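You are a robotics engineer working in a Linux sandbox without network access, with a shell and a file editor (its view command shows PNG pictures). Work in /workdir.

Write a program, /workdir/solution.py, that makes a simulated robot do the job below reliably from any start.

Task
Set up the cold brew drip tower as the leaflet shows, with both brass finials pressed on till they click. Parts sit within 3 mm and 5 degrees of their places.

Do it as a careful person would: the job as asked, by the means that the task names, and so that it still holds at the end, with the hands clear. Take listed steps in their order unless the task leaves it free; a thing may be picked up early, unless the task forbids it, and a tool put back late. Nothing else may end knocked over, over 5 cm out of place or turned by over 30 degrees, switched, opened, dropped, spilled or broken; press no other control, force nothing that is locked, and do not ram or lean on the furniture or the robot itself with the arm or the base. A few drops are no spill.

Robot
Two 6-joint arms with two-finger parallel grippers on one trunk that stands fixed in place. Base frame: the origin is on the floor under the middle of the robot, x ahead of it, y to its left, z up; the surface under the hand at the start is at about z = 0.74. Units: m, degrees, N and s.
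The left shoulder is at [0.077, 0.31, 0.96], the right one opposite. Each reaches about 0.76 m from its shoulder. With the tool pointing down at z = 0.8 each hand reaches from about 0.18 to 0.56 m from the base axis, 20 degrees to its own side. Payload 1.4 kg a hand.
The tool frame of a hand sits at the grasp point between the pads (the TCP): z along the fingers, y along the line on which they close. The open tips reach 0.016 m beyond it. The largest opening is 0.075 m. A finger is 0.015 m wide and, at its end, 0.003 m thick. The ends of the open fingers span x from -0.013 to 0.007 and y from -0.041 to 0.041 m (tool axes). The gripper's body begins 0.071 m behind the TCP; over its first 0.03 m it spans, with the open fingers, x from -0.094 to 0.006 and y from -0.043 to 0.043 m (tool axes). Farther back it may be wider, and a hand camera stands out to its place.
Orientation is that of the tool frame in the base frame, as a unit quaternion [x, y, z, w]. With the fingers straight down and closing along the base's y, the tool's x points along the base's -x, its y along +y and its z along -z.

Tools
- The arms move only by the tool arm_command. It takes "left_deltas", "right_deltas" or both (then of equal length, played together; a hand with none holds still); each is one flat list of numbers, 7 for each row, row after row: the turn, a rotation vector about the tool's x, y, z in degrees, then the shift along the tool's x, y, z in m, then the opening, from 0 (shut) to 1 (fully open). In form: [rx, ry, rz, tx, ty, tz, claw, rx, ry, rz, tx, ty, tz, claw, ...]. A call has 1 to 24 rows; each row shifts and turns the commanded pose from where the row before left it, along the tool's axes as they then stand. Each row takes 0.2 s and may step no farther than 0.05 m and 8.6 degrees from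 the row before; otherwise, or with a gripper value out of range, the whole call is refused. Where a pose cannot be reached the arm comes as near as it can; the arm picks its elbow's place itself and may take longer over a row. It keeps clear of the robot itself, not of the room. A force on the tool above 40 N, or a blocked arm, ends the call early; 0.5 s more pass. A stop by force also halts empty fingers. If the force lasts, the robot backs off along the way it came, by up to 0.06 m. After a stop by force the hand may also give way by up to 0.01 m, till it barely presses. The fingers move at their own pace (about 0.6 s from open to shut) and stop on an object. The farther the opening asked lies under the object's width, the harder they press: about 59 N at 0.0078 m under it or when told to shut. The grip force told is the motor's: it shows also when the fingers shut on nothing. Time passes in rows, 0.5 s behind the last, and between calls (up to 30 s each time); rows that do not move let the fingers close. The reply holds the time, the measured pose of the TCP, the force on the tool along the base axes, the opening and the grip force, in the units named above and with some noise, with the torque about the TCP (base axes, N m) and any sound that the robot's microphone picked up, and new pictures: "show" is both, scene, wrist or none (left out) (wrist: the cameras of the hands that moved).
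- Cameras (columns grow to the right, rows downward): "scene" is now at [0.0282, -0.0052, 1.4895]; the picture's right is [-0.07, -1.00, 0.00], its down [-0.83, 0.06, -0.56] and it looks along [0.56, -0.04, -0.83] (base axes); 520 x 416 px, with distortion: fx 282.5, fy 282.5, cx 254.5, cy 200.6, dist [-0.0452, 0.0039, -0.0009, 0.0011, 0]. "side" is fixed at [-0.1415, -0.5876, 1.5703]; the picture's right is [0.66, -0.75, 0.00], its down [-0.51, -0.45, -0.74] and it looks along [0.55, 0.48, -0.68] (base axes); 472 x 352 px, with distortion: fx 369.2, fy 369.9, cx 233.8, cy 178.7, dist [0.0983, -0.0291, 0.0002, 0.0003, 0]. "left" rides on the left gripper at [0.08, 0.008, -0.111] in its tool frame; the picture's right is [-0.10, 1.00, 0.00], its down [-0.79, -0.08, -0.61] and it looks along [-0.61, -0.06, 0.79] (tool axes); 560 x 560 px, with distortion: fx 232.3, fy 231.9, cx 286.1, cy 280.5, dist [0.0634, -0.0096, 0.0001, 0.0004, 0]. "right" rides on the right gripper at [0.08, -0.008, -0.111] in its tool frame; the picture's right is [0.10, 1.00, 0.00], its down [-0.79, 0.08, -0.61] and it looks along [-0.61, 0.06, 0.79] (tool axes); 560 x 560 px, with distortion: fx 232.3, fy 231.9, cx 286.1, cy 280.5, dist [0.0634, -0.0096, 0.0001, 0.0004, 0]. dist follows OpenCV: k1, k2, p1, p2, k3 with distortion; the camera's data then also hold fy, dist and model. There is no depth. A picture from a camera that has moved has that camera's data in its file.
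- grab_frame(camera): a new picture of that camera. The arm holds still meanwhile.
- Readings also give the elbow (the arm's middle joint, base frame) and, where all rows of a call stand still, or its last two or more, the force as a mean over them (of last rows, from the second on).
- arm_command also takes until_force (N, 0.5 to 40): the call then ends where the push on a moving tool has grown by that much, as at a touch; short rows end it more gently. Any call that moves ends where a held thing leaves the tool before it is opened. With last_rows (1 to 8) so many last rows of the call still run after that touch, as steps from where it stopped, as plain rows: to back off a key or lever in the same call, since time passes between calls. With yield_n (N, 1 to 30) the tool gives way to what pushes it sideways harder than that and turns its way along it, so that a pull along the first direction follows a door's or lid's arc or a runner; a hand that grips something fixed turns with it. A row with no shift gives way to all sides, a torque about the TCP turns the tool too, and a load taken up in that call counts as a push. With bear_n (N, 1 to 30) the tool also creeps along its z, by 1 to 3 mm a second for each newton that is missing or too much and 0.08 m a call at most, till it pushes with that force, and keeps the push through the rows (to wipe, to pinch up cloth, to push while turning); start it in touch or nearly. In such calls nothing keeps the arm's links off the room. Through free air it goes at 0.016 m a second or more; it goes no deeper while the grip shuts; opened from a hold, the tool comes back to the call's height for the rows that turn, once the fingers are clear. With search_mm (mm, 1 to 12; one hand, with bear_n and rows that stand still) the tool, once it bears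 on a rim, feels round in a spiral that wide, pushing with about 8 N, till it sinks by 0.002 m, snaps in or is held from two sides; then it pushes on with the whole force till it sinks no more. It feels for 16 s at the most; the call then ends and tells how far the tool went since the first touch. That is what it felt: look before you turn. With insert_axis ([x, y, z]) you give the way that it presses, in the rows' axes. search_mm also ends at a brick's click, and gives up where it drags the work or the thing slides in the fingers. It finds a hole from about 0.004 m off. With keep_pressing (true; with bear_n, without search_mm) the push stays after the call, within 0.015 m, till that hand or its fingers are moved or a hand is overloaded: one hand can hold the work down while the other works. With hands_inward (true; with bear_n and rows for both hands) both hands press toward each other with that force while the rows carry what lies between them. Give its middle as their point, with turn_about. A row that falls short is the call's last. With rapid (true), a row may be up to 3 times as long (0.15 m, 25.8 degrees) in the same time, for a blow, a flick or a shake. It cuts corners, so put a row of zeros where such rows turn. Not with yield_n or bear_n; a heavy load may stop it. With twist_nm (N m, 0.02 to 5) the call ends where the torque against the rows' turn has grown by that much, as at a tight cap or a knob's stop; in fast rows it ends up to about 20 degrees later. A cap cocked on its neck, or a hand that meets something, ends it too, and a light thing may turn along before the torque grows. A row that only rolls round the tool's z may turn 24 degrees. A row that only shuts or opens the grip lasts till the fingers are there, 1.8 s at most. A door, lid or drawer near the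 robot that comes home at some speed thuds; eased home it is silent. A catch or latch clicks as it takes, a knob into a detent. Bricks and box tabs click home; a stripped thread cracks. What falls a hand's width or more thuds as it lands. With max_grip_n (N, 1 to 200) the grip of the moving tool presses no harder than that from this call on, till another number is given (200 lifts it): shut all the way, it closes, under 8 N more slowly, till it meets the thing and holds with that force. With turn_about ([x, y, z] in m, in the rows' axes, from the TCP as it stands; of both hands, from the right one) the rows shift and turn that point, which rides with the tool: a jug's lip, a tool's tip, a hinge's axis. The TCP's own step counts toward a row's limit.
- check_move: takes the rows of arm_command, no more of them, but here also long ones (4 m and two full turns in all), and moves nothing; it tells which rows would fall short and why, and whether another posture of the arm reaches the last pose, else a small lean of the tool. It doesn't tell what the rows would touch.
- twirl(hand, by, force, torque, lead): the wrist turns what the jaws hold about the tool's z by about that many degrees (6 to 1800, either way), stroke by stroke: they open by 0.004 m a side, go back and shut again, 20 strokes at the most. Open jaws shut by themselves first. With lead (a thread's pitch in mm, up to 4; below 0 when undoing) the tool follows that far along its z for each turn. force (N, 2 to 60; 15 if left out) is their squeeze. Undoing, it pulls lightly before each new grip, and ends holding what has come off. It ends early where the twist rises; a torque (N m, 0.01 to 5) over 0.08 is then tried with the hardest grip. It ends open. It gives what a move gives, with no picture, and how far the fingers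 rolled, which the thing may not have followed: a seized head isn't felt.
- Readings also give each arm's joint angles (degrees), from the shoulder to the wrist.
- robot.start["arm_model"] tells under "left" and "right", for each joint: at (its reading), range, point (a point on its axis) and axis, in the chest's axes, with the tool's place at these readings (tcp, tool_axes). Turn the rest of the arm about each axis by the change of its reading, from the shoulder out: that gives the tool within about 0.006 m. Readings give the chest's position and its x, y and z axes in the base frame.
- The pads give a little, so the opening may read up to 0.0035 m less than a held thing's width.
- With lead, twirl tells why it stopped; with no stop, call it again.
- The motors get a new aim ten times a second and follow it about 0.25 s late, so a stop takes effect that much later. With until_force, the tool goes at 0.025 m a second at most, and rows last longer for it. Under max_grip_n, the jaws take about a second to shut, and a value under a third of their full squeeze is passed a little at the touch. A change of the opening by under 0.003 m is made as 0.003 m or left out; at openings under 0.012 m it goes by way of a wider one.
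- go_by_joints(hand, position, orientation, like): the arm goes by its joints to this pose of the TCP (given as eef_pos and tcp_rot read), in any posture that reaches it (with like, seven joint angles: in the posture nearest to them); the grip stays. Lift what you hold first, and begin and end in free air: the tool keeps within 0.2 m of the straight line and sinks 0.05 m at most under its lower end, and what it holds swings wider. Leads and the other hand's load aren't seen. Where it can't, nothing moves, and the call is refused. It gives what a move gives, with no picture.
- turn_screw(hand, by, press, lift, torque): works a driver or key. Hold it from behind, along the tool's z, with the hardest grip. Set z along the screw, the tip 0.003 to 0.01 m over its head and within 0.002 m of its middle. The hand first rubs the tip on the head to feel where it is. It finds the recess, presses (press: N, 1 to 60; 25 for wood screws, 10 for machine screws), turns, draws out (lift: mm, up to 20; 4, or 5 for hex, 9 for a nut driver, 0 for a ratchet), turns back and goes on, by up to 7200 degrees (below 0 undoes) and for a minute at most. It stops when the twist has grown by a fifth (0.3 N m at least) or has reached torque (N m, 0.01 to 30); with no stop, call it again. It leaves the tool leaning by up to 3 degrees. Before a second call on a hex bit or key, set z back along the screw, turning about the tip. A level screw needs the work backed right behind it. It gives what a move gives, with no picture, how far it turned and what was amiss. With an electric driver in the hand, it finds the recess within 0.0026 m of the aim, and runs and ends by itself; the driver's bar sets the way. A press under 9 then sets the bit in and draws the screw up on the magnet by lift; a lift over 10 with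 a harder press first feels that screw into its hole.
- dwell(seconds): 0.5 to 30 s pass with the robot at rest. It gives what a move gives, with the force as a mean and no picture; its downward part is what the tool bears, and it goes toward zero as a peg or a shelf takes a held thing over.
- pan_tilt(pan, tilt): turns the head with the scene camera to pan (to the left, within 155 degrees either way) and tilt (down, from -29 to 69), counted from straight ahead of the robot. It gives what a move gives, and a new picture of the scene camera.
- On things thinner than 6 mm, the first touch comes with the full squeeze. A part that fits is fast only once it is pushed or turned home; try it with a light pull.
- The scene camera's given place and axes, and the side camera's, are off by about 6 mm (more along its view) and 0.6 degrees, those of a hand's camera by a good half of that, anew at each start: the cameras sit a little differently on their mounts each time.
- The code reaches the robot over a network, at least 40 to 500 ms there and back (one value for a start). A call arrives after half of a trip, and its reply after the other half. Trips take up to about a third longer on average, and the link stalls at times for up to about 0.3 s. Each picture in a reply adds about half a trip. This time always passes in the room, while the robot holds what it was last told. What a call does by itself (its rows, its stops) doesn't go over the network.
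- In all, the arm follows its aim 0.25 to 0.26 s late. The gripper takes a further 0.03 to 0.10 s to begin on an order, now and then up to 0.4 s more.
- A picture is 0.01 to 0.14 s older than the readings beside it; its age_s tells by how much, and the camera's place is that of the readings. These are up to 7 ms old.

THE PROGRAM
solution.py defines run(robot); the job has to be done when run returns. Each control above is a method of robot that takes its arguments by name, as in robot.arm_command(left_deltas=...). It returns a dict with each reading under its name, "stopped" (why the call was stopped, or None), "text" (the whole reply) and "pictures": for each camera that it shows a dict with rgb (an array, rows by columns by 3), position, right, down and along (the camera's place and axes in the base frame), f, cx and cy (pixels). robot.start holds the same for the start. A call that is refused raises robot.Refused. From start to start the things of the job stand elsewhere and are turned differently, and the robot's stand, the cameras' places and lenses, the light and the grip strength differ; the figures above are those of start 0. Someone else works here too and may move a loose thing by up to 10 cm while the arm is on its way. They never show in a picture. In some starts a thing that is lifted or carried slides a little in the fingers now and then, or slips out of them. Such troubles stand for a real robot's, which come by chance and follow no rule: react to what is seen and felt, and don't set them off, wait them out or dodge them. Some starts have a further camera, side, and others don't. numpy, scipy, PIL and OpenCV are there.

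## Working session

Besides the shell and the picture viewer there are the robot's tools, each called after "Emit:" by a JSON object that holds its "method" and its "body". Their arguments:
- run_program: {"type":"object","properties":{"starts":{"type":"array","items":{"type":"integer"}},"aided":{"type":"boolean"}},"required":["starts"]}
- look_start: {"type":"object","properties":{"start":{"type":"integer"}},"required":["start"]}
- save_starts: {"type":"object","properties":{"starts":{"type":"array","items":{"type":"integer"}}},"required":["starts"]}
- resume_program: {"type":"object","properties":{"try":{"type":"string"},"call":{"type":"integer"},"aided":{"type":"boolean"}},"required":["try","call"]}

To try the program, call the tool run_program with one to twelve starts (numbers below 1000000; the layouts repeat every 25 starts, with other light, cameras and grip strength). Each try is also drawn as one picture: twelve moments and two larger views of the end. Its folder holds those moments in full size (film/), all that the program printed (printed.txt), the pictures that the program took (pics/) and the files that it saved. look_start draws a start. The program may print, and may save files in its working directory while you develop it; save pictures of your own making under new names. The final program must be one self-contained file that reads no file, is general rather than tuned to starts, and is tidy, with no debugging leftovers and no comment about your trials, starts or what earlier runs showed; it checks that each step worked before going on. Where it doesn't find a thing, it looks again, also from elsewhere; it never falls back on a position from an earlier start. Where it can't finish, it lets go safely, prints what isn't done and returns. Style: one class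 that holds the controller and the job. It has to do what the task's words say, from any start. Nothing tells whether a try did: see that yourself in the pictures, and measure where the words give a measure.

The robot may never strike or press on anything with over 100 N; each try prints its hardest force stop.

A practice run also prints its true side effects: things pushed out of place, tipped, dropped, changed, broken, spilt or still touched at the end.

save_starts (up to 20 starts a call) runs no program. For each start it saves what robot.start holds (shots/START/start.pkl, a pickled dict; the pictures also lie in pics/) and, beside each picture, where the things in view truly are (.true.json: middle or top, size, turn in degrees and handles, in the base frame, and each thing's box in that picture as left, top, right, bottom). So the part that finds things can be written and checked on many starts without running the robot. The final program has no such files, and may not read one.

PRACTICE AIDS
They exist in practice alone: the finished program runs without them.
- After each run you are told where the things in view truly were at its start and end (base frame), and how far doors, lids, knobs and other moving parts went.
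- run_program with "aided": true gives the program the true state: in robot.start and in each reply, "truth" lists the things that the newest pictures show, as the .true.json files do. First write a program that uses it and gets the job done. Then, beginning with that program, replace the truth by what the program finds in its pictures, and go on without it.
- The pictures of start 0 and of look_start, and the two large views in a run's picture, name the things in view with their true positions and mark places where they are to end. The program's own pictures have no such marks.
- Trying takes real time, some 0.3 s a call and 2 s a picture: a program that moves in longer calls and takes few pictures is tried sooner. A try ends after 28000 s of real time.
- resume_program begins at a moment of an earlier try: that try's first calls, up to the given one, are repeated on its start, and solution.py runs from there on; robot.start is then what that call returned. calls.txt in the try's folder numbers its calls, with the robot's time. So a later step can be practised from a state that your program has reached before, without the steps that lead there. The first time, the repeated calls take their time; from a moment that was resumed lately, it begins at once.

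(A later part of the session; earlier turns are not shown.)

Emit:
{"method": "run_program", "body": {"starts": [88,89,90,91,92,93,94,95,96,97,98,99], "aided": true}}

```text
start 88: the program ran to its end; ended at 449 s after 272 calls; force stops 0; side effects: none; picture: runs/025_start88/film.png
truly, at the start (base frame, m): drip tower base middle [0.529, 0.015, 0.758], turned -85.0 degrees; long pillar middle [0.622, 0.359, 0.812], turned -97.0 degrees; long pillar middle [0.615, 0.299, 0.812], turned -97.0 degrees; holder plate middle [0.403, 0.296, 0.761], turned -97.0 degrees; short pillar middle [0.607, 0.24, 0.8], turned -97.0 degrees; short pillar middle [0.599, 0.18, 0.8], turned -97.0 degrees; holder plate middle [0.517, 0.282, 0.761], turned -97.0 degrees; small carafe middle [0.575, -0.285, 0.786], turned -90.0 degrees; grounds chamber middle [0.48, -0.16, 0.774], turned -90.0 degrees; stem filter middle [0.48, -0.245, 0.783], turned -90.0 degrees; water chamber middle [0.575, -0.165, 0.803], turned -90.0 degrees; chamber lid middle [0.48, -0.328, 0.76], turned -90.0 degrees; brass finial middle [0.405, -0.2, 0.758], turned -90.0 degrees; brass finial middle [0.405, -0.28, 0.758], turned -90.0 degrees; tower glass tray middle [0.5, -0.24, 0.762], turned -90.0 degrees; tower frame tray middle [0.497, 0.284, 0.748], turned -97.0 degrees
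truly, at the end (base frame, m): drip tower base middle [0.529, 0.015, 0.758], turned -85.0 degrees; long pillar middle [0.523, 0.09, 0.831], turned -127.0 degrees; long pillar middle [0.536, -0.06, 0.831], turned -133.0 degrees; holder plate middle [0.403, 0.296, 0.761], turned -97.0 degrees; short pillar middle [0.536, -0.06, 0.943], turned -124.0 degrees; short pillar middle [0.599, 0.18, 0.8], turned -97.0 degrees; holder plate middle [0.529, 0.016, 0.882], turned -85.0 degrees; small carafe middle [0.53, 0.016, 0.804], turned -50.0 degrees; grounds chamber middle [0.53, 0.016, 0.891], turned -69.0 degrees; stem filter middle [0.531, 0.017, 0.905], turned -67.0 degrees; water chamber middle [0.575, -0.165, 0.803], turned -90.0 degrees; chamber lid middle [0.48, -0.328, 0.76], turned -90.0 degrees; brass finial middle [0.405, -0.2, 0.758], turned -90.0 degrees; brass finial middle [0.405, -0.28, 0.758], turned -90.0 degrees; tower frame tray middle [0.497, 0.284, 0.748], turned -97.0 degrees; tower glass tray middle [0.5, -0.24, 0.762], turned -90.0 degrees

start 89: the program ran to its end; ended at 455 s after 318 calls; force stops 0; side effects: none; picture: runs/025_start89/film.png
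truly, at the start (base frame, m): drip tower base middle [0.5, -0.03, 0.758], turned -90.0 degrees; long pillar middle [0.613, 0.317, 0.812], turned -94.0 degrees; long pillar middle [0.609, 0.257, 0.812], turned -94.0 degrees; holder plate middle [0.397, 0.242, 0.761], turned -94.0 degrees; short pillar middle [0.604, 0.197, 0.8], turned -94.0 degrees; short pillar middle [0.6, 0.137, 0.8], turned -94.0 degrees; holder plate middle [0.512, 0.234, 0.761], turned -94.0 degrees; small carafe middle [0.576, -0.334, 0.786], turned -94.0 degrees; grounds chamber middle [0.49, -0.203, 0.774], turned -94.0 degrees; stem filter middle [0.484, -0.287, 0.783], turned -94.0 degrees; water chamber middle [0.584, -0.214, 0.803], turned -94.0 degrees; chamber lid middle [0.478, -0.37, 0.76], turned -94.0 degrees; brass finial middle [0.412, -0.237, 0.758], turned -94.0 degrees; brass finial middle [0.407, -0.317, 0.758], turned -94.0 degrees; tower frame tray middle [0.492, 0.235, 0.748], turned -94.0 degrees; tower glass tray middle [0.504, -0.284, 0.762], turned -94.0 degrees
truly, at the end (base frame, m): drip tower base middle [0.5, -0.03, 0.758], turned -90.0 degrees; long pillar middle [0.5, 0.045, 0.83], turned -128.0 degrees; long pillar middle [0.5, -0.105, 0.83], turned -129.0 degrees; holder plate middle [0.582, -0.063, 0.76], turned -82.0 degrees; short pillar middle [0.5, -0.105, 0.943], turned -132.0 degrees; short pillar middle [0.5, 0.045, 0.943], turned -113.0 degrees; holder plate middle [0.5, -0.03, 0.882], turned -90.0 degrees; small carafe middle [0.5, -0.03, 0.804], turned -58.0 degrees; grounds chamber middle [0.5, -0.03, 0.891], turned -73.0 degrees; stem filter middle [0.5, -0.029, 0.904], turned -61.0 degrees; water chamber middle [0.584, -0.214, 0.803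], turned -94.0 degrees; chamber lid middle [0.478, -0.37, 0.76], turned -94.0 degrees; brass finial middle [0.412, -0.237, 0.758], turned -94.0 degrees; brass finial middle [0.407, -0.317, 0.758], turned -94.0 degrees; tower frame tray middle [0.492, 0.235, 0.748], turned -94.0 degrees; tower glass tray middle [0.504, -0.284, 0.762], turned -94.0 degrees

start 90: the program ran to its end; ended at 701 s after 450 calls; force stops 0; side effects: none; picture: runs/025_start90/film.png
truly, at the start (base frame, m): drip tower base middle [0.483, -0.134, 0.758], turned -80.0 degrees; long pillar middle [0.612, 0.216, 0.812], turned -91.0 degrees; long pillar middle [0.611, 0.156, 0.812], turned -91.0 degrees; holder plate middle [0.4, 0.129, 0.761], turned -91.0 degrees; short pillar middle [0.61, 0.096, 0.8], turned -91.0 degrees; short pillar middle [0.609, 0.036, 0.8], turned -91.0 degrees; holder plate middle [0.515, 0.127, 0.761], turned -91.0 degrees; small carafe middle [0.587, -0.437, 0.786], turned -89.0 degrees; grounds chamber middle [0.49, -0.314, 0.774], turned -89.0 degrees; stem filter middle [0.491, -0.399, 0.783], turned -89.0 degrees; water chamber middle [0.585, -0.317, 0.803], turned -89.0 degrees; chamber lid middle [0.493, -0.482, 0.76], turned -89.0 degrees; brass finial middle [0.415, -0.356, 0.758], turned -89.0 degrees; brass finial middle [0.417, -0.436, 0.758], turned -89.0 degrees; tower glass tray middle [0.511, -0.394, 0.762], turned -89.0 degrees; tower frame tray middle [0.495, 0.128, 0.748], turned -91.0 degrees
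truly, at the end (base frame, m): drip tower base middle [0.483, -0.134, 0.758], turned -80.0 degrees; long pillar middle [0.496, -0.208, 0.83], turned -131.0 degrees; long pillar middle [0.471, -0.06, 0.83], turned -115.0 degrees; holder plate middle [0.483, -0.134, 0.982], turned -80.0 degrees; short pillar middle [0.496, -0.208, 0.943], turned -105.0 degrees; short pillar middle [0.471, -0.06, 0.943], turned -104.0 degrees; holder plate middle [0.484, -0.133, 0.882], turned -80.0 degrees; small carafe middle [0.484, -0.134, 0.804], turned -59.0 degrees; grounds chamber middle [0.484, -0.134, 0.891], turned -66.0 degrees; stem filter middle [0.485, -0.134, 0.904], turned -52.0 degrees; water chamber middle [0.482, -0.134, 1.006], turned -71.0 degrees; chamber lid middle [0.482, -0.135, 1.072], turned -50.0 degrees; brass finial middle [0.471, -0.06, 1.002], turned -51.0 degrees; brass finial middle [0.496, -0.208, 1.002], turned -62.0 degrees; tower glass tray middle [0.511, -0.394, 0.762], turned -89.0 degrees; tower frame tray middle [0.495, 0.128, 0.748], turned -91.0 degrees

start 91: the program ran to its end; ended at 776 s after 516 calls; force stops 0; side effects: none; picture: runs/025_start91/film.png
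truly, at the start (base frame, m): drip tower base middle [0.408, -0.123, 0.758], turned -87.0 degrees; long pillar middle [0.513, 0.223, 0.812], turned -89.0 degrees; long pillar middle [0.513, 0.163, 0.812], turned -89.0 degrees; holder plate middle [0.304, 0.131, 0.761], turned -89.0 degrees; short pillar middle [0.514, 0.103, 0.8], turned -89.0 degrees; short pillar middle [0.515, 0.043, 0.8], turned -89.0 degrees; holder plate middle [0.419, 0.132, 0.761], turned -89.0 degrees; small carafe middle [0.478, -0.426, 0.786], turned -87.0 degrees; grounds chamber middle [0.376, -0.306, 0.774], turned -87.0 degrees; stem filter middle [0.381, -0.391, 0.783], turned -87.0 degrees; water chamber middle [0.471, -0.306, 0.803], turned -87.0 degrees; chamber lid middle [0.386, -0.474, 0.76], turned -87.0 degrees; brass finial middle [0.304, -0.351, 0.758], turned -87.0 degrees; brass finial middle [0.308, -0.431, 0.758], turned -87.0 degrees; tower glass tray middle [0.401, -0.385, 0.762], turned -87.0 degrees; tower frame tray middle [0.399, 0.132, 0.748], turned -89.0 degrees
truly, at the end (base frame, m): drip tower base middle [0.408, -0.123, 0.758], turned -87.0 degrees; long pillar middle [0.412, -0.197, 0.83], turned -128.0 degrees; long pillar middle [0.404, -0.047, 0.83], turned -124.0 degrees; holder plate middle [0.408, -0.122, 0.982], turned -87.0 degrees; short pillar middle [0.411, -0.197, 0.943], turned -126.0 degrees; short pillar middle [0.404, -0.047, 0.943], turned -107.0 degrees; holder plate middle [0.408, -0.122, 0.882], turned -87.0 degrees; small carafe middle [0.408, -0.123, 0.804], turned -52.0 degrees; grounds chamber middle [0.408, -0.122, 0.891], turned -62.0 degrees; stem filter middle [0.408, -0.122, 0.904], turned -47.0 degrees; water chamber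 middle [0.409, -0.121, 1.006], turned -63.0 degrees; chamber lid middle [0.408, -0.121, 1.072], turned -11.0 degrees; brass finial middle [0.411, -0.197, 1.002], turned -37.0 degrees; brass finial middle [0.404, -0.047, 1.002], turned -2.0 degrees; tower glass tray middle [0.401, -0.385, 0.762], turned -87.0 degrees; tower frame tray middle [0.398, 0.132, 0.748], turned -89.0 degrees

start 92: the program ran to its end; ended at 958 s after 561 calls; force stops 0; side effects: none; picture: runs/025_start92/film.png
truly, at the start (base frame, m): drip tower base middle [0.491, -0.085, 0.758], turned -97.0 degrees; long pillar middle [0.609, 0.264, 0.812], turned -91.0 degrees; long pillar middle [0.608, 0.204, 0.812], turned -91.0 degrees; holder plate middle [0.397, 0.179, 0.761], turned -91.0 degrees; short pillar middle [0.606, 0.144, 0.8], turned -91.0 degrees; short pillar middle [0.605, 0.084, 0.8], turned -91.0 degrees; holder plate middle [0.512, 0.176, 0.761], turned -91.0 degrees; small carafe middle [0.59, -0.387, 0.786], turned -89.0 degrees; grounds chamber middle [0.492, -0.264, 0.774], turned -89.0 degrees; stem filter middle [0.494, -0.349, 0.783], turned -89.0 degrees; water chamber middle [0.588, -0.267, 0.803], turned -89.0 degrees; chamber lid middle [0.496, -0.432, 0.76], turned -89.0 degrees; brass finial middle [0.418, -0.306, 0.758], turned -89.0 degrees; brass finial middle [0.42, -0.386, 0.758], turned -89.0 degrees; tower frame tray middle [0.492, 0.177, 0.748], turned -91.0 degrees; tower glass tray middle [0.514, -0.344, 0.762], turned -89.0 degrees
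truly, at the end (base frame, m): drip tower base middle [0.491, -0.085, 0.758], turned -97.0 degrees; long pillar middle [0.482, -0.16, 0.83], turned -127.0 degrees; long pillar middle [0.5, -0.011, 0.83], turned -118.0 degrees; holder plate middle [0.49, -0.085, 0.982], turned -97.0 degrees; short pillar middle [0.481, -0.16, 0.943], turned -119.0 degrees; short pillar middle [0.5, -0.011, 0.943], turned -104.0 degrees; holder plate middle [0.491, -0.085, 0.882], turned -97.0 degrees; small carafe middle [0.491, -0.085, 0.804], turned -54.0 degrees; grounds chamber middle [0.491, -0.085, 0.891], turned -67.0 degrees; stem filter middle [0.492, -0.085, 0.904], turned -57.0 degrees; water chamber middle [0.491, -0.085, 1.006], turned -68.0 degrees; chamber lid middle [0.49, -0.085, 1.072], turned -45.0 degrees; brass finial middle [0.5, -0.011, 1.002], turned -60.0 degrees; brass finial middle [0.481, -0.16, 1.002], turned 59.0 degrees; tower glass tray middle [0.518, -0.336, 0.762], turned -87.0 degrees; tower frame tray middle [0.492, 0.177, 0.748], turned -91.0 degrees

start 93: the program ran to its end; ended at 857 s after 480 calls; force stops 0; side effects: none; picture: runs/025_start93/film.png
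truly, at the start (base frame, m): drip tower base middle [0.467, -0.131, 0.758], turned -95.0 degrees; long pillar middle [0.56, 0.223, 0.812], turned -89.0 degrees; long pillar middle [0.561, 0.163, 0.812], turned -89.0 degrees; holder plate middle [0.351, 0.131, 0.761], turned -89.0 degrees; short pillar middle [0.561, 0.103, 0.8], turned -89.0 degrees; short pillar middle [0.562, 0.043, 0.8], turned -89.0 degrees; holder plate middle [0.466, 0.132, 0.761], turned -89.0 degrees; small carafe middle [0.522, -0.434, 0.786], turned -87.0 degrees; grounds chamber middle [0.42, -0.315, 0.774], turned -87.0 degrees; stem filter middle [0.425, -0.4, 0.783], turned -87.0 degrees; water chamber middle [0.515, -0.315, 0.803], turned -87.0 degrees; chamber lid middle [0.43, -0.483, 0.76], turned -87.0 degrees; brass finial middle [0.348, -0.359, 0.758], turned -87.0 degrees; brass finial middle [0.352, -0.439, 0.758], turned -87.0 degrees; tower glass tray middle [0.445, -0.394, 0.762], turned -87.0 degrees; tower frame tray middle [0.446, 0.132, 0.748], turned -89.0 degrees
truly, at the end (base frame, m): drip tower base middle [0.467, -0.131, 0.758], turned -95.0 degrees; long pillar middle [0.46, -0.206, 0.83], turned -135.0 degrees; long pillar middle [0.474, -0.057, 0.83], turned -123.0 degrees; holder plate middle [0.467, -0.131, 0.982], turned -95.0 degrees; short pillar middle [0.46, -0.206, 0.943], turned -120.0 degrees; short pillar middle [0.474, -0.057, 0.943], turned -109.0 degrees; holder plate middle [0.467, -0.132, 0.882], turned -95.0 degrees; small carafe middle [0.467, -0.131, 0.804], turned -47.0 degrees; grounds chamber middle [0.466, -0.132, 0.891], turned -57.0 degrees; stem filter middle [0.467, -0.131, 0.904], turned -50.0 degrees; water chamber middle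 [0.467, -0.131, 1.006], turned -55.0 degrees; chamber lid middle [0.467, -0.13, 1.072], turned -43.0 degrees; brass finial middle [0.46, -0.206, 1.002], turned -45.0 degrees; brass finial middle [0.474, -0.057, 1.002], turned -34.0 degrees; tower glass tray middle [0.444, -0.393, 0.762], turned -87.0 degrees; tower frame tray middle [0.446, 0.132, 0.748], turned -89.0 degrees

start 94: the program ran to its end; ended at 701 s after 480 calls; force stops 0; side effects: none; picture: runs/025_start94/film.png
truly, at the start (base frame, m): drip tower base middle [0.485, -0.025, 0.758], turned -96.0 degrees; long pillar middle [0.615, 0.32, 0.812], turned -90.0 degrees; long pillar middle [0.615, 0.26, 0.812], turned -90.0 degrees; holder plate middle [0.405, 0.23, 0.761], turned -90.0 degrees; short pillar middle [0.615, 0.2, 0.8], turned -90.0 degrees; short pillar middle [0.615, 0.14, 0.8], turned -90.0 degrees; holder plate middle [0.52, 0.23, 0.761], turned -90.0 degrees; small carafe middle [0.578, -0.326, 0.786], turned -88.0 degrees; grounds chamber middle [0.478, -0.205, 0.774], turned -88.0 degrees; stem filter middle [0.481, -0.29, 0.783], turned -88.0 degrees; water chamber middle [0.573, -0.207, 0.803], turned -88.0 degrees; chamber lid middle [0.484, -0.373, 0.76], turned -88.0 degrees; brass finial middle [0.404, -0.249, 0.758], turned -88.0 degrees; brass finial middle [0.408, -0.328, 0.758], turned -88.0 degrees; tower glass tray middle [0.501, -0.285, 0.762], turned -88.0 degrees; tower frame tray middle [0.5, 0.23, 0.748], turned -90.0 degrees
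truly, at the end (base frame, m): drip tower base middle [0.485, -0.025, 0.758], turned -96.0 degrees; long pillar middle [0.493, 0.049, 0.83], turned -122.0 degrees; long pillar middle [0.478, -0.1, 0.83], turned -131.0 degrees; holder plate middle [0.485, -0.025, 0.982], turned -96.0 degrees; short pillar middle [0.477, -0.1, 0.943], turned -123.0 degrees; short pillar middle [0.493, 0.049, 0.943], turned -95.0 degrees; holder plate middle [0.486, -0.025, 0.882], turned -96.0 degrees; small carafe middle [0.485, -0.024, 0.804], turned -49.0 degrees; grounds chamber middle [0.485, -0.025, 0.891], turned -66.0 degrees; stem filter middle [0.485, -0.025, 0.904], turned -39.0 degrees; water chamber middle [0.486, -0.025, 1.006], turned -66.0 degrees; chamber lid middle [0.485, -0.026, 1.072], turned -46.0 degrees; brass finial middle [0.477, -0.1, 1.002], turned -76.0 degrees; brass finial middle [0.493, 0.049, 1.002], turned -48.0 degrees; tower glass tray middle [0.5, -0.285, 0.762], turned -88.0 degrees; tower frame tray middle [0.5, 0.23, 0.748], turned -90.0 degrees

start 95: the program ran to its end; ended at 647 s after 441 calls; force stops 0; side effects: none; picture: runs/025_start95/film.png
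truly, at the start (base frame, m): drip tower base middle [0.46, -0.077, 0.758], turned -83.0 degrees; long pillar middle [0.565, 0.273, 0.812], turned -88.0 degrees; long pillar middle [0.567, 0.213, 0.812], turned -88.0 degrees; holder plate middle [0.358, 0.177, 0.761], turned -88.0 degrees; short pillar middle [0.569, 0.153, 0.8], turned -88.0 degrees; short pillar middle [0.57, 0.093, 0.8], turned -88.0 degrees; holder plate middle [0.473, 0.18, 0.761], turned -88.0 degrees; small carafe middle [0.525, -0.385, 0.786], turned -90.0 degrees; grounds chamber middle [0.43, -0.26, 0.774], turned -90.0 degrees; stem filter middle [0.43, -0.345, 0.783], turned -90.0 degrees; water chamber middle [0.525, -0.265, 0.803], turned -90.0 degrees; chamber lid middle [0.43, -0.428, 0.76], turned -90.0 degrees; brass finial middle [0.355, -0.3, 0.758], turned -90.0 degrees; brass finial middle [0.355, -0.38, 0.758], turned -90.0 degrees; tower glass tray middle [0.45, -0.34, 0.762], turned -90.0 degrees; tower frame tray middle [0.453, 0.18, 0.748], turned -88.0 degrees
truly, at the end (base frame, m): drip tower base middle [0.46, -0.077, 0.758], turned -83.0 degrees; long pillar middle [0.47, -0.152, 0.83], turned -132.0 degrees; long pillar middle [0.451, -0.003, 0.83], turned -124.0 degrees; holder plate middle [0.46, -0.078, 0.982], turned -83.0 degrees; short pillar middle [0.47, -0.152, 0.943], turned -123.0 degrees; short pillar middle [0.451, -0.003, 0.943], turned -103.0 degrees; holder plate middle [0.46, -0.078, 0.882], turned -83.0 degrees; small carafe middle [0.461, -0.077, 0.804], turned -53.0 degrees; grounds chamber middle [0.46, -0.077, 0.891], turned -60.0 degrees; stem filter middle [0.461, -0.077, 0.904], turned -50.0 degrees; water chamber middle [0.459,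 -0.078, 1.006], turned -66.0 degrees; chamber lid middle [0.459, -0.077, 1.072], turned -45.0 degrees; brass finial middle [0.47, -0.152, 1.002], turned -57.0 degrees; brass finial middle [0.451, -0.003, 1.002], turned -35.0 degrees; tower glass tray middle [0.449, -0.34, 0.762], turned -90.0 degrees; tower frame tray middle [0.453, 0.18, 0.748], turned -88.0 degrees

start 96: the program ran to its end; ended at 786 s after 444 calls; force stops 0; side effects: none; picture: runs/025_start96/film.png
truly, at the start (base frame, m): drip tower base middle [0.494, -0.036, 0.758], turned -91.0 degrees; long pillar middle [0.609, 0.322, 0.812], turned -91.0 degrees; long pillar middle [0.609, 0.262, 0.812], turned -91.0 degrees; holder plate middle [0.399, 0.234, 0.761], turned -91.0 degrees; short pillar middle [0.608, 0.202, 0.8], turned -91.0 degrees; short pillar middle [0.608, 0.142, 0.8], turned -91.0 degrees; holder plate middle [0.514, 0.233, 0.761], turned -91.0 degrees; small carafe middle [0.579, -0.33, 0.786], turned -87.0 degrees; grounds chamber middle [0.477, -0.211, 0.774], turned -87.0 degrees; stem filter middle [0.482, -0.296, 0.783], turned -87.0 degrees; water chamber middle [0.572, -0.21, 0.803], turned -87.0 degrees; chamber lid middle [0.486, -0.379, 0.76], turned -87.0 degrees; brass finial middle [0.404, -0.255, 0.758], turned -87.0 degrees; brass finial middle [0.409, -0.335, 0.758], turned -87.0 degrees; tower frame tray middle [0.494, 0.234, 0.748], turned -91.0 degrees; tower glass tray middle [0.501, -0.29, 0.762], turned -87.0 degrees
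truly, at the end (base frame, m): drip tower base middle [0.494, -0.036, 0.758], turned -91.0 degrees; long pillar middle [0.493, -0.111, 0.83], turned -135.0 degrees; long pillar middle [0.496, 0.039, 0.83], turned -121.0 degrees; holder plate middle [0.495, -0.035, 0.982], turned -91.0 degrees; short pillar middle [0.493, -0.111, 0.943], turned -122.0 degrees; short pillar middle [0.496, 0.039, 0.943], turned -104.0 degrees; holder plate middle [0.494, -0.035, 0.882], turned -91.0 degrees; small carafe middle [0.494, -0.035, 0.804], turned -55.0 degrees; grounds chamber middle [0.494, -0.034, 0.891], turned -71.0 degrees; stem filter middle [0.494, -0.034, 0.904], turned -61.0 degrees; water chamber middle [0.494, -0.036, 1.006], turned -67.0 degrees; chamber lid middle [0.494, -0.036, 1.072], turned -51.0 degrees; brass finial middle [0.493, -0.111, 1.002], turned -80.0 degrees; brass finial middle [0.496, 0.039, 1.002], turned -43.0 degrees; tower glass tray middle [0.501, -0.29, 0.762], turned -87.0 degrees; tower frame tray middle [0.493, 0.233, 0.748], turned -91.0 degrees

start 97: the program ran to its end; ended at 613 s after 424 calls; force stops 0; side effects: none; picture: runs/025_start97/film.png
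truly, at the start (base frame, m): drip tower base middle [0.473, -0.018, 0.758], turned -92.0 degrees; long pillar middle [0.565, 0.32, 0.812], turned -90.0 degrees; long pillar middle [0.565, 0.26, 0.812], turned -90.0 degrees; holder plate middle [0.355, 0.23, 0.761], turned -90.0 degrees; short pillar middle [0.565, 0.2, 0.8], turned -90.0 degrees; short pillar middle [0.565, 0.14, 0.8], turned -90.0 degrees; holder plate middle [0.47, 0.23, 0.761], turned -90.0 degrees; small carafe middle [0.543, -0.335, 0.786], turned -90.0 degrees; grounds chamber middle [0.449, -0.21, 0.774], turned -90.0 degrees; stem filter middle [0.449, -0.295, 0.783], turned -90.0 degrees; water chamber middle [0.544, -0.215, 0.803], turned -90.0 degrees; chamber lid middle [0.448, -0.378, 0.76], turned -90.0 degrees; brass finial middle [0.374, -0.249, 0.758], turned -90.0 degrees; brass finial middle [0.373, -0.329, 0.758], turned -90.0 degrees; tower glass tray middle [0.469, -0.29, 0.762], turned -90.0 degrees; tower frame tray middle [0.45, 0.23, 0.748], turned -90.0 degrees
truly, at the end (base frame, m): drip tower base middle [0.473, -0.018, 0.758], turned -92.0 degrees; long pillar middle [0.476, 0.057, 0.83], turned -118.0 degrees; long pillar middle [0.471, -0.093, 0.83], turned -128.0 degrees; holder plate middle [0.473, -0.018, 0.982], turned -92.0 degrees; short pillar middle [0.471, -0.093, 0.943], turned -126.0 degrees; short pillar middle [0.476, 0.057, 0.943], turned -108.0 degrees; holder plate middle [0.473, -0.018, 0.882], turned -92.0 degrees; small carafe middle [0.472, -0.017, 0.804], turned -48.0 degrees; grounds chamber middle [0.474, -0.017, 0.891], turned -69.0 degrees; stem filter middle [0.473, -0.017, 0.904], turned -55.0 degrees; water chamber middle [0.474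, -0.017, 1.006], turned -65.0 degrees; chamber lid middle [0.473, -0.018, 1.072], turned -42.0 degrees; brass finial middle [0.471, -0.093, 1.002], turned -74.0 degrees; brass finial middle [0.476, 0.057, 1.002], turned -43.0 degrees; tower glass tray middle [0.468, -0.29, 0.762], turned -90.0 degrees; tower frame tray middle [0.45, 0.23, 0.748], turned -90.0 degrees

start 98: the program ran to its end; ended at 611 s after 436 calls; force stops 0; side effects: none; picture: runs/025_start98/film.png
truly, at the start (base frame, m): drip tower base middle [0.445, -0.029, 0.758], turned -88.0 degrees; long pillar middle [0.556, 0.316, 0.812], turned -92.0 degrees; long pillar middle [0.554, 0.256, 0.812], turned -92.0 degrees; holder plate middle [0.343, 0.233, 0.761], turned -92.0 degrees; short pillar middle [0.552, 0.196, 0.8], turned -92.0 degrees; short pillar middle [0.55, 0.136, 0.8], turned -92.0 degrees; holder plate middle [0.458, 0.229, 0.761], turned -92.0 degrees; small carafe middle [0.525, -0.335, 0.786], turned -90.0 degrees; grounds chamber middle [0.43, -0.21, 0.774], turned -90.0 degrees; stem filter middle [0.43, -0.295, 0.783], turned -90.0 degrees; water chamber middle [0.525, -0.215, 0.803], turned -90.0 degrees; chamber lid middle [0.43, -0.378, 0.76], turned -90.0 degrees; brass finial middle [0.355, -0.25, 0.758], turned -90.0 degrees; brass finial middle [0.355, -0.33, 0.758], turned -90.0 degrees; tower frame tray middle [0.438, 0.23, 0.748], turned -92.0 degrees; tower glass tray middle [0.45, -0.29, 0.762], turned -90.0 degrees
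truly, at the end (base frame, m): drip tower base middle [0.445, -0.029, 0.758], turned -88.0 degrees; long pillar middle [0.442, 0.046, 0.83], turned -129.0 degrees; long pillar middle [0.448, -0.104, 0.83], turned -135.0 degrees; holder plate middle [0.445, -0.029, 0.982], turned -88.0 degrees; short pillar middle [0.449, -0.104, 0.943], turned -124.0 degrees; short pillar middle [0.442, 0.046, 0.943], turned -115.0 degrees; holder plate middle [0.445, -0.029, 0.882], turned -88.0 degrees; small carafe middle [0.445, -0.028, 0.804], turned -59.0 degrees; grounds chamber middle [0.446, -0.028, 0.891], turned -73.0 degrees; stem filter middle [0.446, -0.028, 0.904], turned -61.0 degrees; water chamber middle [0.444, -0.028, 1.006], turned -69.0 degrees; chamber lid middle [0.444, -0.028, 1.072], turned -50.0 degrees; brass finial middle [0.442, 0.046, 1.002], turned -67.0 degrees; brass finial middle [0.449, -0.104, 1.002], turned -48.0 degrees; tower glass tray middle [0.45, -0.29, 0.762], turned -90.0 degrees; tower frame tray middle [0.438, 0.229, 0.748], turned -92.0 degrees

start 99: the program ran to its end; ended at 672 s after 444 calls; force stops 0; side effects: none; picture: runs/025_start99/film.png
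truly, at the start (base frame, m): drip tower base middle [0.455, -0.119, 0.758], turned -91.0 degrees; long pillar middle [0.565, 0.22, 0.812], turned -90.0 degrees; long pillar middle [0.565, 0.16, 0.812], turned -90.0 degrees; holder plate middle [0.355, 0.13, 0.761], turned -90.0 degrees; short pillar middle [0.565, 0.1, 0.8], turned -90.0 degrees; short pillar middle [0.565, 0.04, 0.8], turned -90.0 degrees; holder plate middle [0.47, 0.13, 0.761], turned -90.0 degrees; small carafe middle [0.536, -0.437, 0.786], turned -94.0 degrees; grounds chamber middle [0.45, -0.305, 0.774], turned -94.0 degrees; stem filter middle [0.444, -0.39, 0.783], turned -94.0 degrees; water chamber middle [0.545, -0.317, 0.803], turned -94.0 degrees; chamber lid middle [0.438, -0.472, 0.76], turned -94.0 degrees; brass finial middle [0.373, -0.339, 0.758], turned -94.0 degrees; brass finial middle [0.367, -0.419, 0.758], turned -94.0 degrees; tower glass tray middle [0.464, -0.386, 0.762], turned -94.0 degrees; tower frame tray middle [0.45, 0.13, 0.748], turned -90.0 degrees
truly, at the end (base frame, m): drip tower base middle [0.455, -0.119, 0.758], turned -91.0 degrees; long pillar middle [0.454, -0.194, 0.83], turned -131.0 degrees; long pillar middle [0.456, -0.044, 0.83], turned -116.0 degrees; holder plate middle [0.455, -0.118, 0.982], turned -91.0 degrees; short pillar middle [0.454, -0.194, 0.943], turned -124.0 degrees; short pillar middle [0.457, -0.044, 0.943], turned -109.0 degrees; holder plate middle [0.455, -0.118, 0.882], turned -91.0 degrees; small carafe middle [0.454, -0.119, 0.804], turned -50.0 degrees; grounds chamber middle [0.456, -0.118, 0.891], turned -67.0 degrees; stem filter middle [0.455, -0.117, 0.904], turned -53.0 degrees; water chamber middle [0.456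, -0.118, 1.006], turned -62.0 degrees; chamber lid middle [0.455, -0.118, 1.072], turned -41.0 degrees; brass finial middle [0.454, -0.194, 1.002], turned -72.0 degrees; brass finial middle [0.457, -0.044, 1.002], turned -44.0 degrees; tower glass tray middle [0.464, -0.386, 0.762], turned -94.0 degrees; tower frame tray middle [0.45, 0.13, 0.748], turned -90.0 degrees
```

```bash
cd /workdir; python3 dev/sumry.py 025 | cut -c1-230
```

```text
025_start88  caR40:9 loL45:12 loL50:13 plL28:13 grR40:13 fiR45:20 shL45:13 shL45:4 snaps 0
     #257 Trouble: the plate is not where it should be
        search 10 candidates worth 0.72 mean 0.76 cpu 2 531 11 876
      FOUND #265 plate 5 at 531 12 881 tilt 1 top toward 158 worth 0.72 seated False | true ([0.529, 0.016, 0.882], 0, -85.0) rel -1 1 -1
     #265 Trouble: no hand can bring the plate to its place
     #266 Trouble: no hand can bring the plate to its place
     #266 Trouble: no hand can bring the plate to its place
     #266 Trouble: no hand can bring the plate to its place
     #266 Trouble: no hand can bring the plate to its place
     #266 Trouble: no hand can bring the plate to its place
      Not done: plate, short pillar, plate, finial, finial, water chamber, lid
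025_start89  caR40:9 loL45:10 loL50:11 plL28:11 grR45:14 fiR40:22 shL50:12 shL45:10 plL35:14 snaps 0
       #291 t421.5 left {} F [2.8,  out of reach, approached as far as the arm can: row 2 (row 2: the arm can't take that pose from this posture; short by 0.004 m and 0.0 degre
       #295 t426.7 left {} F [-3.0, out of reach, approached as far as the arm can: row 2 (row 2: joint 4 at its end (1 is at the shoulder); short by 0.007 m and 0.0 degrees)']
       #301 t432.1 left {} F [-4.0, out of reach, approached as far as the arm can: row 1 (row 1: the arm can't take that pose from this posture; short by 0.004 m and 2.0 degre
       #303 t434.0 left {} F [-3.1, out of reach, approached as far as the arm can: row 1 (row 1: the arm can't take that pose from this posture; short by 0.004 m and 1.0 degre
     #306 Trouble: the plate is not seen over its seat
     #306 Trouble: no clear way for the left hand
     #306 Trouble: no clear way for the left hand
     #306 Trouble: no clear way for the left hand
     #306 Trouble: no clear way for the left hand
     #306 Trouble: no clear way for the left hand
     #306 Trouble: no clear way for the left hand
      Not done: plate, finial, finial, water chamber, lid
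      #288 plate 4 slid [ 0.3 -0.1  0.2] [-0.3 -2.7 -0.1]
025_start90  caR40:12 loL50:16 loL50:11 plR32:12 grR40:14 fiR40:18 shL60:13 shL45:10 plR25:14 fiR45:12 fiR45:14 waR50:10 liR40:9 snaps 2
      #238 short pillar 2 slid [10.1 -0.   6. ] [-0.   0.4  0. ]
      #242 short pillar 2 slid [15.6  0.   9. ] [ 0.  -0.6 -0.1]
025_start91  caR40:8 loL45:29 loL50:13 plL25:13 grR40:4 grR35:12 fiR40:18 shL50:14 shL45:11 plR15:15 fiR40:13 fiR25:11 waR50:10 liR40:6 liR35:11 snaps 2
     #81 Trouble: the long pillar does not go down onto its place
     #178 Trouble: the grounds chamber is not where it should be
        search 264 candidates worth 0.65 mean 0.69 cpu 10 346 -313 745
      FOUND #187 grounds chamber 7 at 346 -311 774 tilt 0 top toward 69 worth 0.65 seated False | true ([0.347, -0.312, 0.774], 0, -86.0) rel -1 -1 0
     #476 Trouble: the right arm was stopped: stopped in row 11 (right hand): the held thing left the tool; the commanded pose is now the measured one
        search 147 candidates worth 0.58 mean 0.63 cpu 6 311 -399 743
      FOUND #486 lid 10 at 311 -399 759 tilt 0 top toward 32 worth 0.58 seated False | true ([0.311, -0.401, 0.761], 0, -90.0) rel -1 -3 -2
025_start92  caR40:9 loL45:10 loL50:12 plL30:12 grR40:15 fiR40:17 shL50:11 shL45:12 plL38:12 fiR45:6 fiR45:12 fiR60:43 fiR65:15 waR50:13 liR45:9 snaps 2
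     #313 Trouble: the right arm was stopped: stopped in row 7 (right hand): the held thing left the tool; the commanded pose is now the measured one
        search 45 candidates worth 0.63 mean 0.77 cpu 1 412 -340 755
      FOUND #325 finial 12 at 413 -354 755 tilt 90 top toward -89 worth 0.63 seated False | true ([0.405, -0.362, 0.755], 90, 0.0) rel 4 -1 -0
     #405 Trouble: the finial does not go down onto its place
     #440 Trouble: the finial does not go down onto its place
      REST #443 309 -258 751 tilt 90 cost 14.680872261769519
025_start93  caR40:9 loL45:15 loL50:13 plL32:13 grR40:15 fiR40:19 shL55:12 shL45:13 plR25:15 fiR45:15 fiR40:11 waR50:14 liR40:4 liR40:10 snaps 2
     #446 Trouble: the lid is not where it should be
        search 17 candidates worth 0.50 mean 0.54 cpu 1 434 -484 746
      FOUND #453 lid 10 at 435 -483 763 tilt 4 top toward 54 worth 0.50 seated False | true ([0.43, -0.482, 0.76], 0, -87.0) rel 2 -1 3
      #125 plate 5 slid [ 0.7 -0.1  0.5] [-0.2 -2.6 -0.5]
      #157 grounds chamber 7 slid [15.5  0.4 17.2] [-0.1 -0.7  0.1]
      #161 grounds chamber 7 slid [-0.9  0.1  2.8] [ 0.1  0.9 -0.1]
      #423 water chamber 9 slid [ 4.7 -0.5  5.9] [ 0.1  0.9 -0.1]
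      #464 lid 10 slid [ 4.4 -0.2 -3.2] [-0.3 -5.8  0.4]
025_start94  caR40:11 loL45:11 loL50:10 plL28:12 grR40:16 fiR40:5 fiR40:4 fiR55:17 shL45:10 shL45:11 plL35:14 fiR45:14 fiR45:13 waR50:11 liR45:11 snaps 2
     #180 Trouble: the right arm was stopped: stopped in row 4 (right hand): the held thing left the tool; the commanded pose is now the measured one
        search 30 candidates worth 0.81 mean 0.88 cpu 2 482 -289 744
      FOUND #192 filter 8 at 482 -289 783 tilt 0 top toward 166 worth 0.81 seated False | true ([0.48, -0.29, 0.783], 0, -82.0) rel 0 -0 0
     #197 Trouble: the filter is not where it should be
        search 56 candidates worth 0.79 mean 0.88 cpu 2 546 -335 744
      FOUND #205 filter 8 at 546 -335 783 tilt 0 top toward 70 worth 0.79 seated False | true ([0.543, -0.336, 0.783], 0, -72.0) rel 1 -0 0
025_start95  caR40:9 loL45:15 loL50:10 plL25:11 grR40:13 fiR40:20 shL50:14 shL45:10 plL35:12 fiR40:14 fiR40:12 waR50:11 liR40:10 snaps 2
      #51 long pillar 0 slid [2.  0.  1.4] [-0.3  1.9  0.3]
      #52 long pillar 0 slid [17.7  0.  18.6] [ 0. -2. -0.]
025_start96  caR40:12 loL45:12 loL50:11 plL28:15 grR45:12 fiR40:18 shL45:10 shL45:12 plL35:13 fiR45:13 fiR45:12 waR50:12 liR45:10 snaps 2
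025_start97  caR40:9 loL45:12 loL50:10 plL28:11 grR40:13 fiR40:18 shL45:10 shL45:10 plL30:13 fiR45:13 fiR45:12 waR50:12 liR45:9 snaps 2
025_start98  caR40:11 loL45:11 loL50:11 plL28:13 grR40:13 fiR40:19 shL45:10 shL45:10 plL30:14 fiR45:10 fiR40:13 waR50:13 liR45:10 snaps 2
025_start99  caR40:8 loL45:11 loL50:14 plL35:12 grR40:13 fiR40:19 shL55:12 shL45:11 plR25:14 fiR45:13 fiR40:12 waR50:11 liR40:11 snaps 2
```

```bash
cd /workdir; cat dev/lg.py | head -70; grep -v '^\s*$' runs/025_start88/printed.txt | sed -n '/PLAN #2[34]/,$p' | cut -c1-200 | head -60
```

```text
import sys,pickle; sys.path.insert(0,'/workdir/dev')
import numpy as np, cv2
from util import sheet, up
from sol import *
np.set_printoptions(precision=1,suppress=True,linewidth=200)
import glob
def load(run):
    d=sorted(glob.glob(f'/workdir/runs/{run}*'),key=len)[0]
    return pickle.load(open(d+'/log.pkl','rb'))
def calls(L): return {l['n']:l for l in L if l['type']=='call'}
def looks(L): return {l['n']:l for l in L if l['type']=='look'}
def pic(C,n): return list(C[n]['rep']['pictures'].values())[0]
def show(run,ns,name='a.png',cols=3,crop=None,zoom=1):
    C=calls(load(run)); ims=[up(pic(C,n)['rgb']) for n in ns]
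    if crop: ims=[i[crop[1]:crop[3],crop[0]:crop[2]] for i in ims]
    if zoom!=1: ims=[cv2.resize(np.ascontiguousarray(i),None,fx=zoom,fy=zoom,interpolation=cv2.INTER_CUBIC) for i in ims]
    sheet(ims,name,cols,ns)
def rd(rep,h): return pose(rep[h+'_eef_pos'],Rotation.from_quat(rep[h+'_tcp_rot']).as_matrix())
def trace(run,a,b):
    C=calls(load(run)); prev={}
    for n in sorted(C):
        c=C[n]; r=c['rep']
        if c['name']!='arm_command': continue
        h='left' if 'left_deltas' in c['kw'] else 'right'; T=rd(r,h)
        if a<=n<=b and h in prev:
            P=prev[h]; G=P.copy()
            for row in np.reshape(c['kw'][h+'_deltas'],(-1,7)): G=G@exp6(np.r_[row[3:6],row[:3]*DEG])
            print(n,h[0],{k:v for k,v in c['kw'].items() if 'delt' not in k and k!='insert_axis'},'cmd',(G[:3,3]-P[:3,3])/MM,'got',(T[:3,3]-P[:3,3])/MM,'rot',log6(inv(G)@T)[3:]/DEG,'F',r[h+'_force'],'j',r[h+'_joint angles'])
        prev[h]=T
def kind_of(name): return name if name in SHAPES else name.rsplit(' ',1)[0]
def scene(snap):
    N={k:node(k,T.copy(),None,SHAPES.get(kind_of(k))) for k,(p,T) in snap.items()}
    for k,(p,T) in snap.items(): N[k].parent=N[p] if p else None
    return N
def view_of(L,n,which='after'):
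    l=looks(L)[n]; N=scene(l[which]); v=make_view(pic(calls(L),n),N[l['hand']+' camera']); mask_own_gripper(v,l['opening'])
    return v,N,[t for t in N.values() if t.shape is not None],l
def draw(v,things,zoom=2,crop=None):
    im=cv2.resize(v.image.astype(np.uint8),None,fx=zoom,fy=zoom,interpolation=cv2.INTER_CUBIC)
    for s in edge_samples(v,things,things,4.0):
        for u in s.uv: cv2.circle(im,tuple(np.round((u+.5)*zoom-.5).astype(int)),1,(0,255,0),-1)
    im=up(im[::1]) if im.shape[0]==560 else (im[::-1,::-1] if v.size[0]==560 else im)
    return im[crop[1]*zoom:crop[3]*zoom,crop[0]*zoom:crop[2]*zoom] if crop else im
def overlay(run,ns,name='a.png',cols=2,zoom=2,crop=None,which='after'):
    L=load(run); sheet([draw(*view_of(L,n,which)[::2],zoom,crop) for n in ns],name,cols,ns)
def score(cases,shape,scale=0.6):
    tot=cnt=0
    for v,N,things,name in cases:
        p=N[name]; probe=node('probe',np.eye(4),p,shape)
        for s in edge_samples(v,[probe],[t for t in things if t is not p],1.5):
            find_edges(s,3); edge_equations(s,[],scale); tot+=s.match.sum(); cnt+=len(s.match)
    return tot/max(cnt,1)
def heads(L):
    C=calls(L); out={}
    for l in L:
        if l['type']=='head': out[l['n']]=(make_view(pic(C,l['n']),node('head',l['camera'])),l)
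    return out
```

```bash
cd /workdir; grep -v '^\s*$' runs/025_start89/printed.txt | sed -n '/PLAN #2[678]/,$p' | cut -c1-260 | head -60
```

```text
PLAN #275 t389.4 plate 4 left pitch 35 at 0 58 6 az -4->0 to seat cost 10.3 cpu 1.2
 #277 look l scene 0.83 dhand 0.7 0.2 -0.4 plate 4 m 0.83/449 cpu 0.6
 #279 look l scene 0.74 dhand 0.0 -0.3 0.1 plate 4 m 0.84/462 cpu 0.7
 #281 look l scene 0.74 dhand 1.0 0.1 -0.3 plate 4 m 0.86/426 cpu 0.1
  #283 t403.9 left {'max_grip_n': 200} F [-0.3, 1.1, 0.6] open 66.6 grip 59.7 stop None []
 #285 look l scene 0.70 dhand 0.4 0.6 -0.6 plate 4 m 0.88/395 slid -0.7 -0.3 0.4 -0.1 -0.2 -0.2 cpu 0.1
 #288 look l scene 0.80 dhand -1.1 0.2 -1.3 plate 4 m 0.92/395 slid 0.3 -0.1 0.2 -0.3 -2.7 -0.1 at 1.6 1.8 271.1 tilt -2.8 -0.5 yaw 0.0 | true mid 1 2 foot 268 tilt 3 cpu 0.2
 #290 look l scene 0.81 dhand -0.3 0.4 -0.3 plate 4 m 0.89/396 slid -0.0 -0.1 -0.0 -0.0 -0.1 -0.1 at 1.1 -1.2 261.4 tilt -1.4 -0.3 yaw -0.0 | true mid 1 -1 foot 260 tilt 1 cpu 0.2
  #291 t421.5 left {} F [2.8, -3.2, -0.5] open 66.2 grip 58.6 stop None ["left hand out of reach, approached as far as the arm can: row 2 (row 2: the arm can't take that pose from this posture; short by 0.004 m and 0.0 degrees)"]
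 #292 look l scene 0.81 dhand 0.1 -3.3 3.2 plate 4 m 0.92/396 slid 0.0 0.0 0.0 -0.0 0.1 0.0 at -1.2 -0.9 271.1 tilt -0.6 0.1 yaw -0.4 | true mid -3 0 foot 267 tilt 0 cpu 1.0
 #294 look l scene 0.81 dhand -1.7 4.4 -4.5 plate 4 m 0.86/396 slid 0.0 -0.0 -0.0 0.0 -0.0 -0.0 at -1.6 4.5 261.0 tilt 0.0 0.2 yaw 0.1 | true mid -1 4 foot 260 tilt 0 cpu 0.9
  #295 t426.7 left {} F [-3.0, 2.2, -0.3] open 66.2 grip 58.9 stop None ['left hand out of reach, approached as far as the arm can: row 2 (row 2: joint 4 at its end (1 is at the shoulder); short by 0.007 m and 0.0 degrees)']
 #296 look l scene 0.67 dhand -2.5 0.8 3.3 plate 4 m 0.91/396 slid -0.0 0.0 0.0 0.0 -0.0 -0.0 at -1.7 5.2 268.9 tilt -0.7 0.6 yaw 0.2 | true mid 1 2 foot 268 tilt 0 cpu 0.2
  #297 t428.8 left {'until_force': 15} F [-5.8, 3.2, -4.3] open 66.2 grip 58.4 stop stopped in row 5 (left hand): the force on the tool changed by as much as was asked; the c []
 #298 look l scene 0.77 dhand 0.0 -2.0 -2.5 plate 4 m 0.94/397 slid 0.0 -0.0 0.0 0.0 -0.0 -0.1 at 13.4 -1.3 275.6 tilt -5.8 1.6 yaw 1.1 | true mid 16 -1 foot 270 tilt 5 cpu 0.2
 #300 look l scene 0.80 dhand 5.0 -1.5 9.0 plate 4 m 0.93/396 slid -0.0 0.0 0.0 0.0 0.0 0.0 at 8.0 -1.2 274.1 tilt -2.6 1.2 yaw 0.1 | true mid 7 -1 foot 271 tilt 3 cpu 0.9
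  #301 t432.1 left {} F [-4.0, 2.8, -1.8] open 66.2 grip 58.0 stop None ["left hand out of reach, approached as far as the arm can: row 1 (row 1: the arm can't take that pose from this posture; short by 0.004 m and 2.0 degrees)"]
 #302 look l scene 0.81 dhand -3.5 1.4 -7.5 plate 4 m 0.92/396 slid 0.0 -0.0 -0.0 0.0 0.0 -0.0 at 2.2 1.6 266.6 tilt -1.0 0.5 yaw -0.2 | true mid 2 1 foot 266 tilt 1 cpu 1.0
  #303 t434.0 left {} F [-3.1, 1.2, -0.4] open 66.2 grip 58.1 stop None ["left hand out of reach, approached as far as the arm can: row 1 (row 1: the arm can't take that pose from this posture; short by 0.004 m and 1.0 degrees)"]
 #304 look l scene 0.80 dhand -0.7 -1.8 -8.4 plate 4 m 0.86/397 slid 0.0 -0.1 -0.0 -0.1 -0.0 -0.0 at 3.0 0.7 261.9 tilt 0.1 -0.2 yaw -0.3 | true mid 3 -0 foot 260 tilt 1 cpu 0.9
 #306 look l scene 0.25 dhand 0.0 0.0 0.0 plate 4 m 0.94/394 slid -0.0 0.0 0.0 0.0 0.0 0.0 at -4.7 3.3 253.4 tilt 1.9 -0.9 yaw -0.2 | true mid 4 1 foot 280 tilt 3 cpu 0.9
Trouble: the plate is not seen over its seat
REVIEW #307 lost []
Trouble: no clear way for the left hand
REVIEW #308 lost []
Trouble: no clear way for the left hand
REVIEW #309 lost []
Trouble: no clear way for the left hand
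REVIEW #310 lost []
Trouble: no clear way for the left hand
REVIEW #311 lost []
Trouble: no clear way for the left hand
REVIEW #312 lost []
Trouble: no clear way for the left hand
Not done: plate, finial, finial, water chamber, lid
  #313 t447.0 left {'until_force': 15} F [-6.3, 5.0, -5.0] open 66.2 grip 58.2 stop stopped in row 7 (left hand): the force on the tool changed by as much as was asked; the c []
  #314 t448.0 left {'max_grip_n': 6} F [1.1, -0.1, 0.2] open 66.9 grip 9.6 stop None []
  #315 t449.2 left {} F [-2.8, 2.9, -2.0] open 71.0 grip 0.0 stop None ['heard: thud']
  #316 t450.3 left {} F [-1.7, 0.5, 0.0] open 74.9 grip 0.0 stop None []
  #317 t451.1 left {} F [-0.7, 0.4, 0.1] open 74.9 grip 0.1 stop None []
END
cpu 71 calls 318
```

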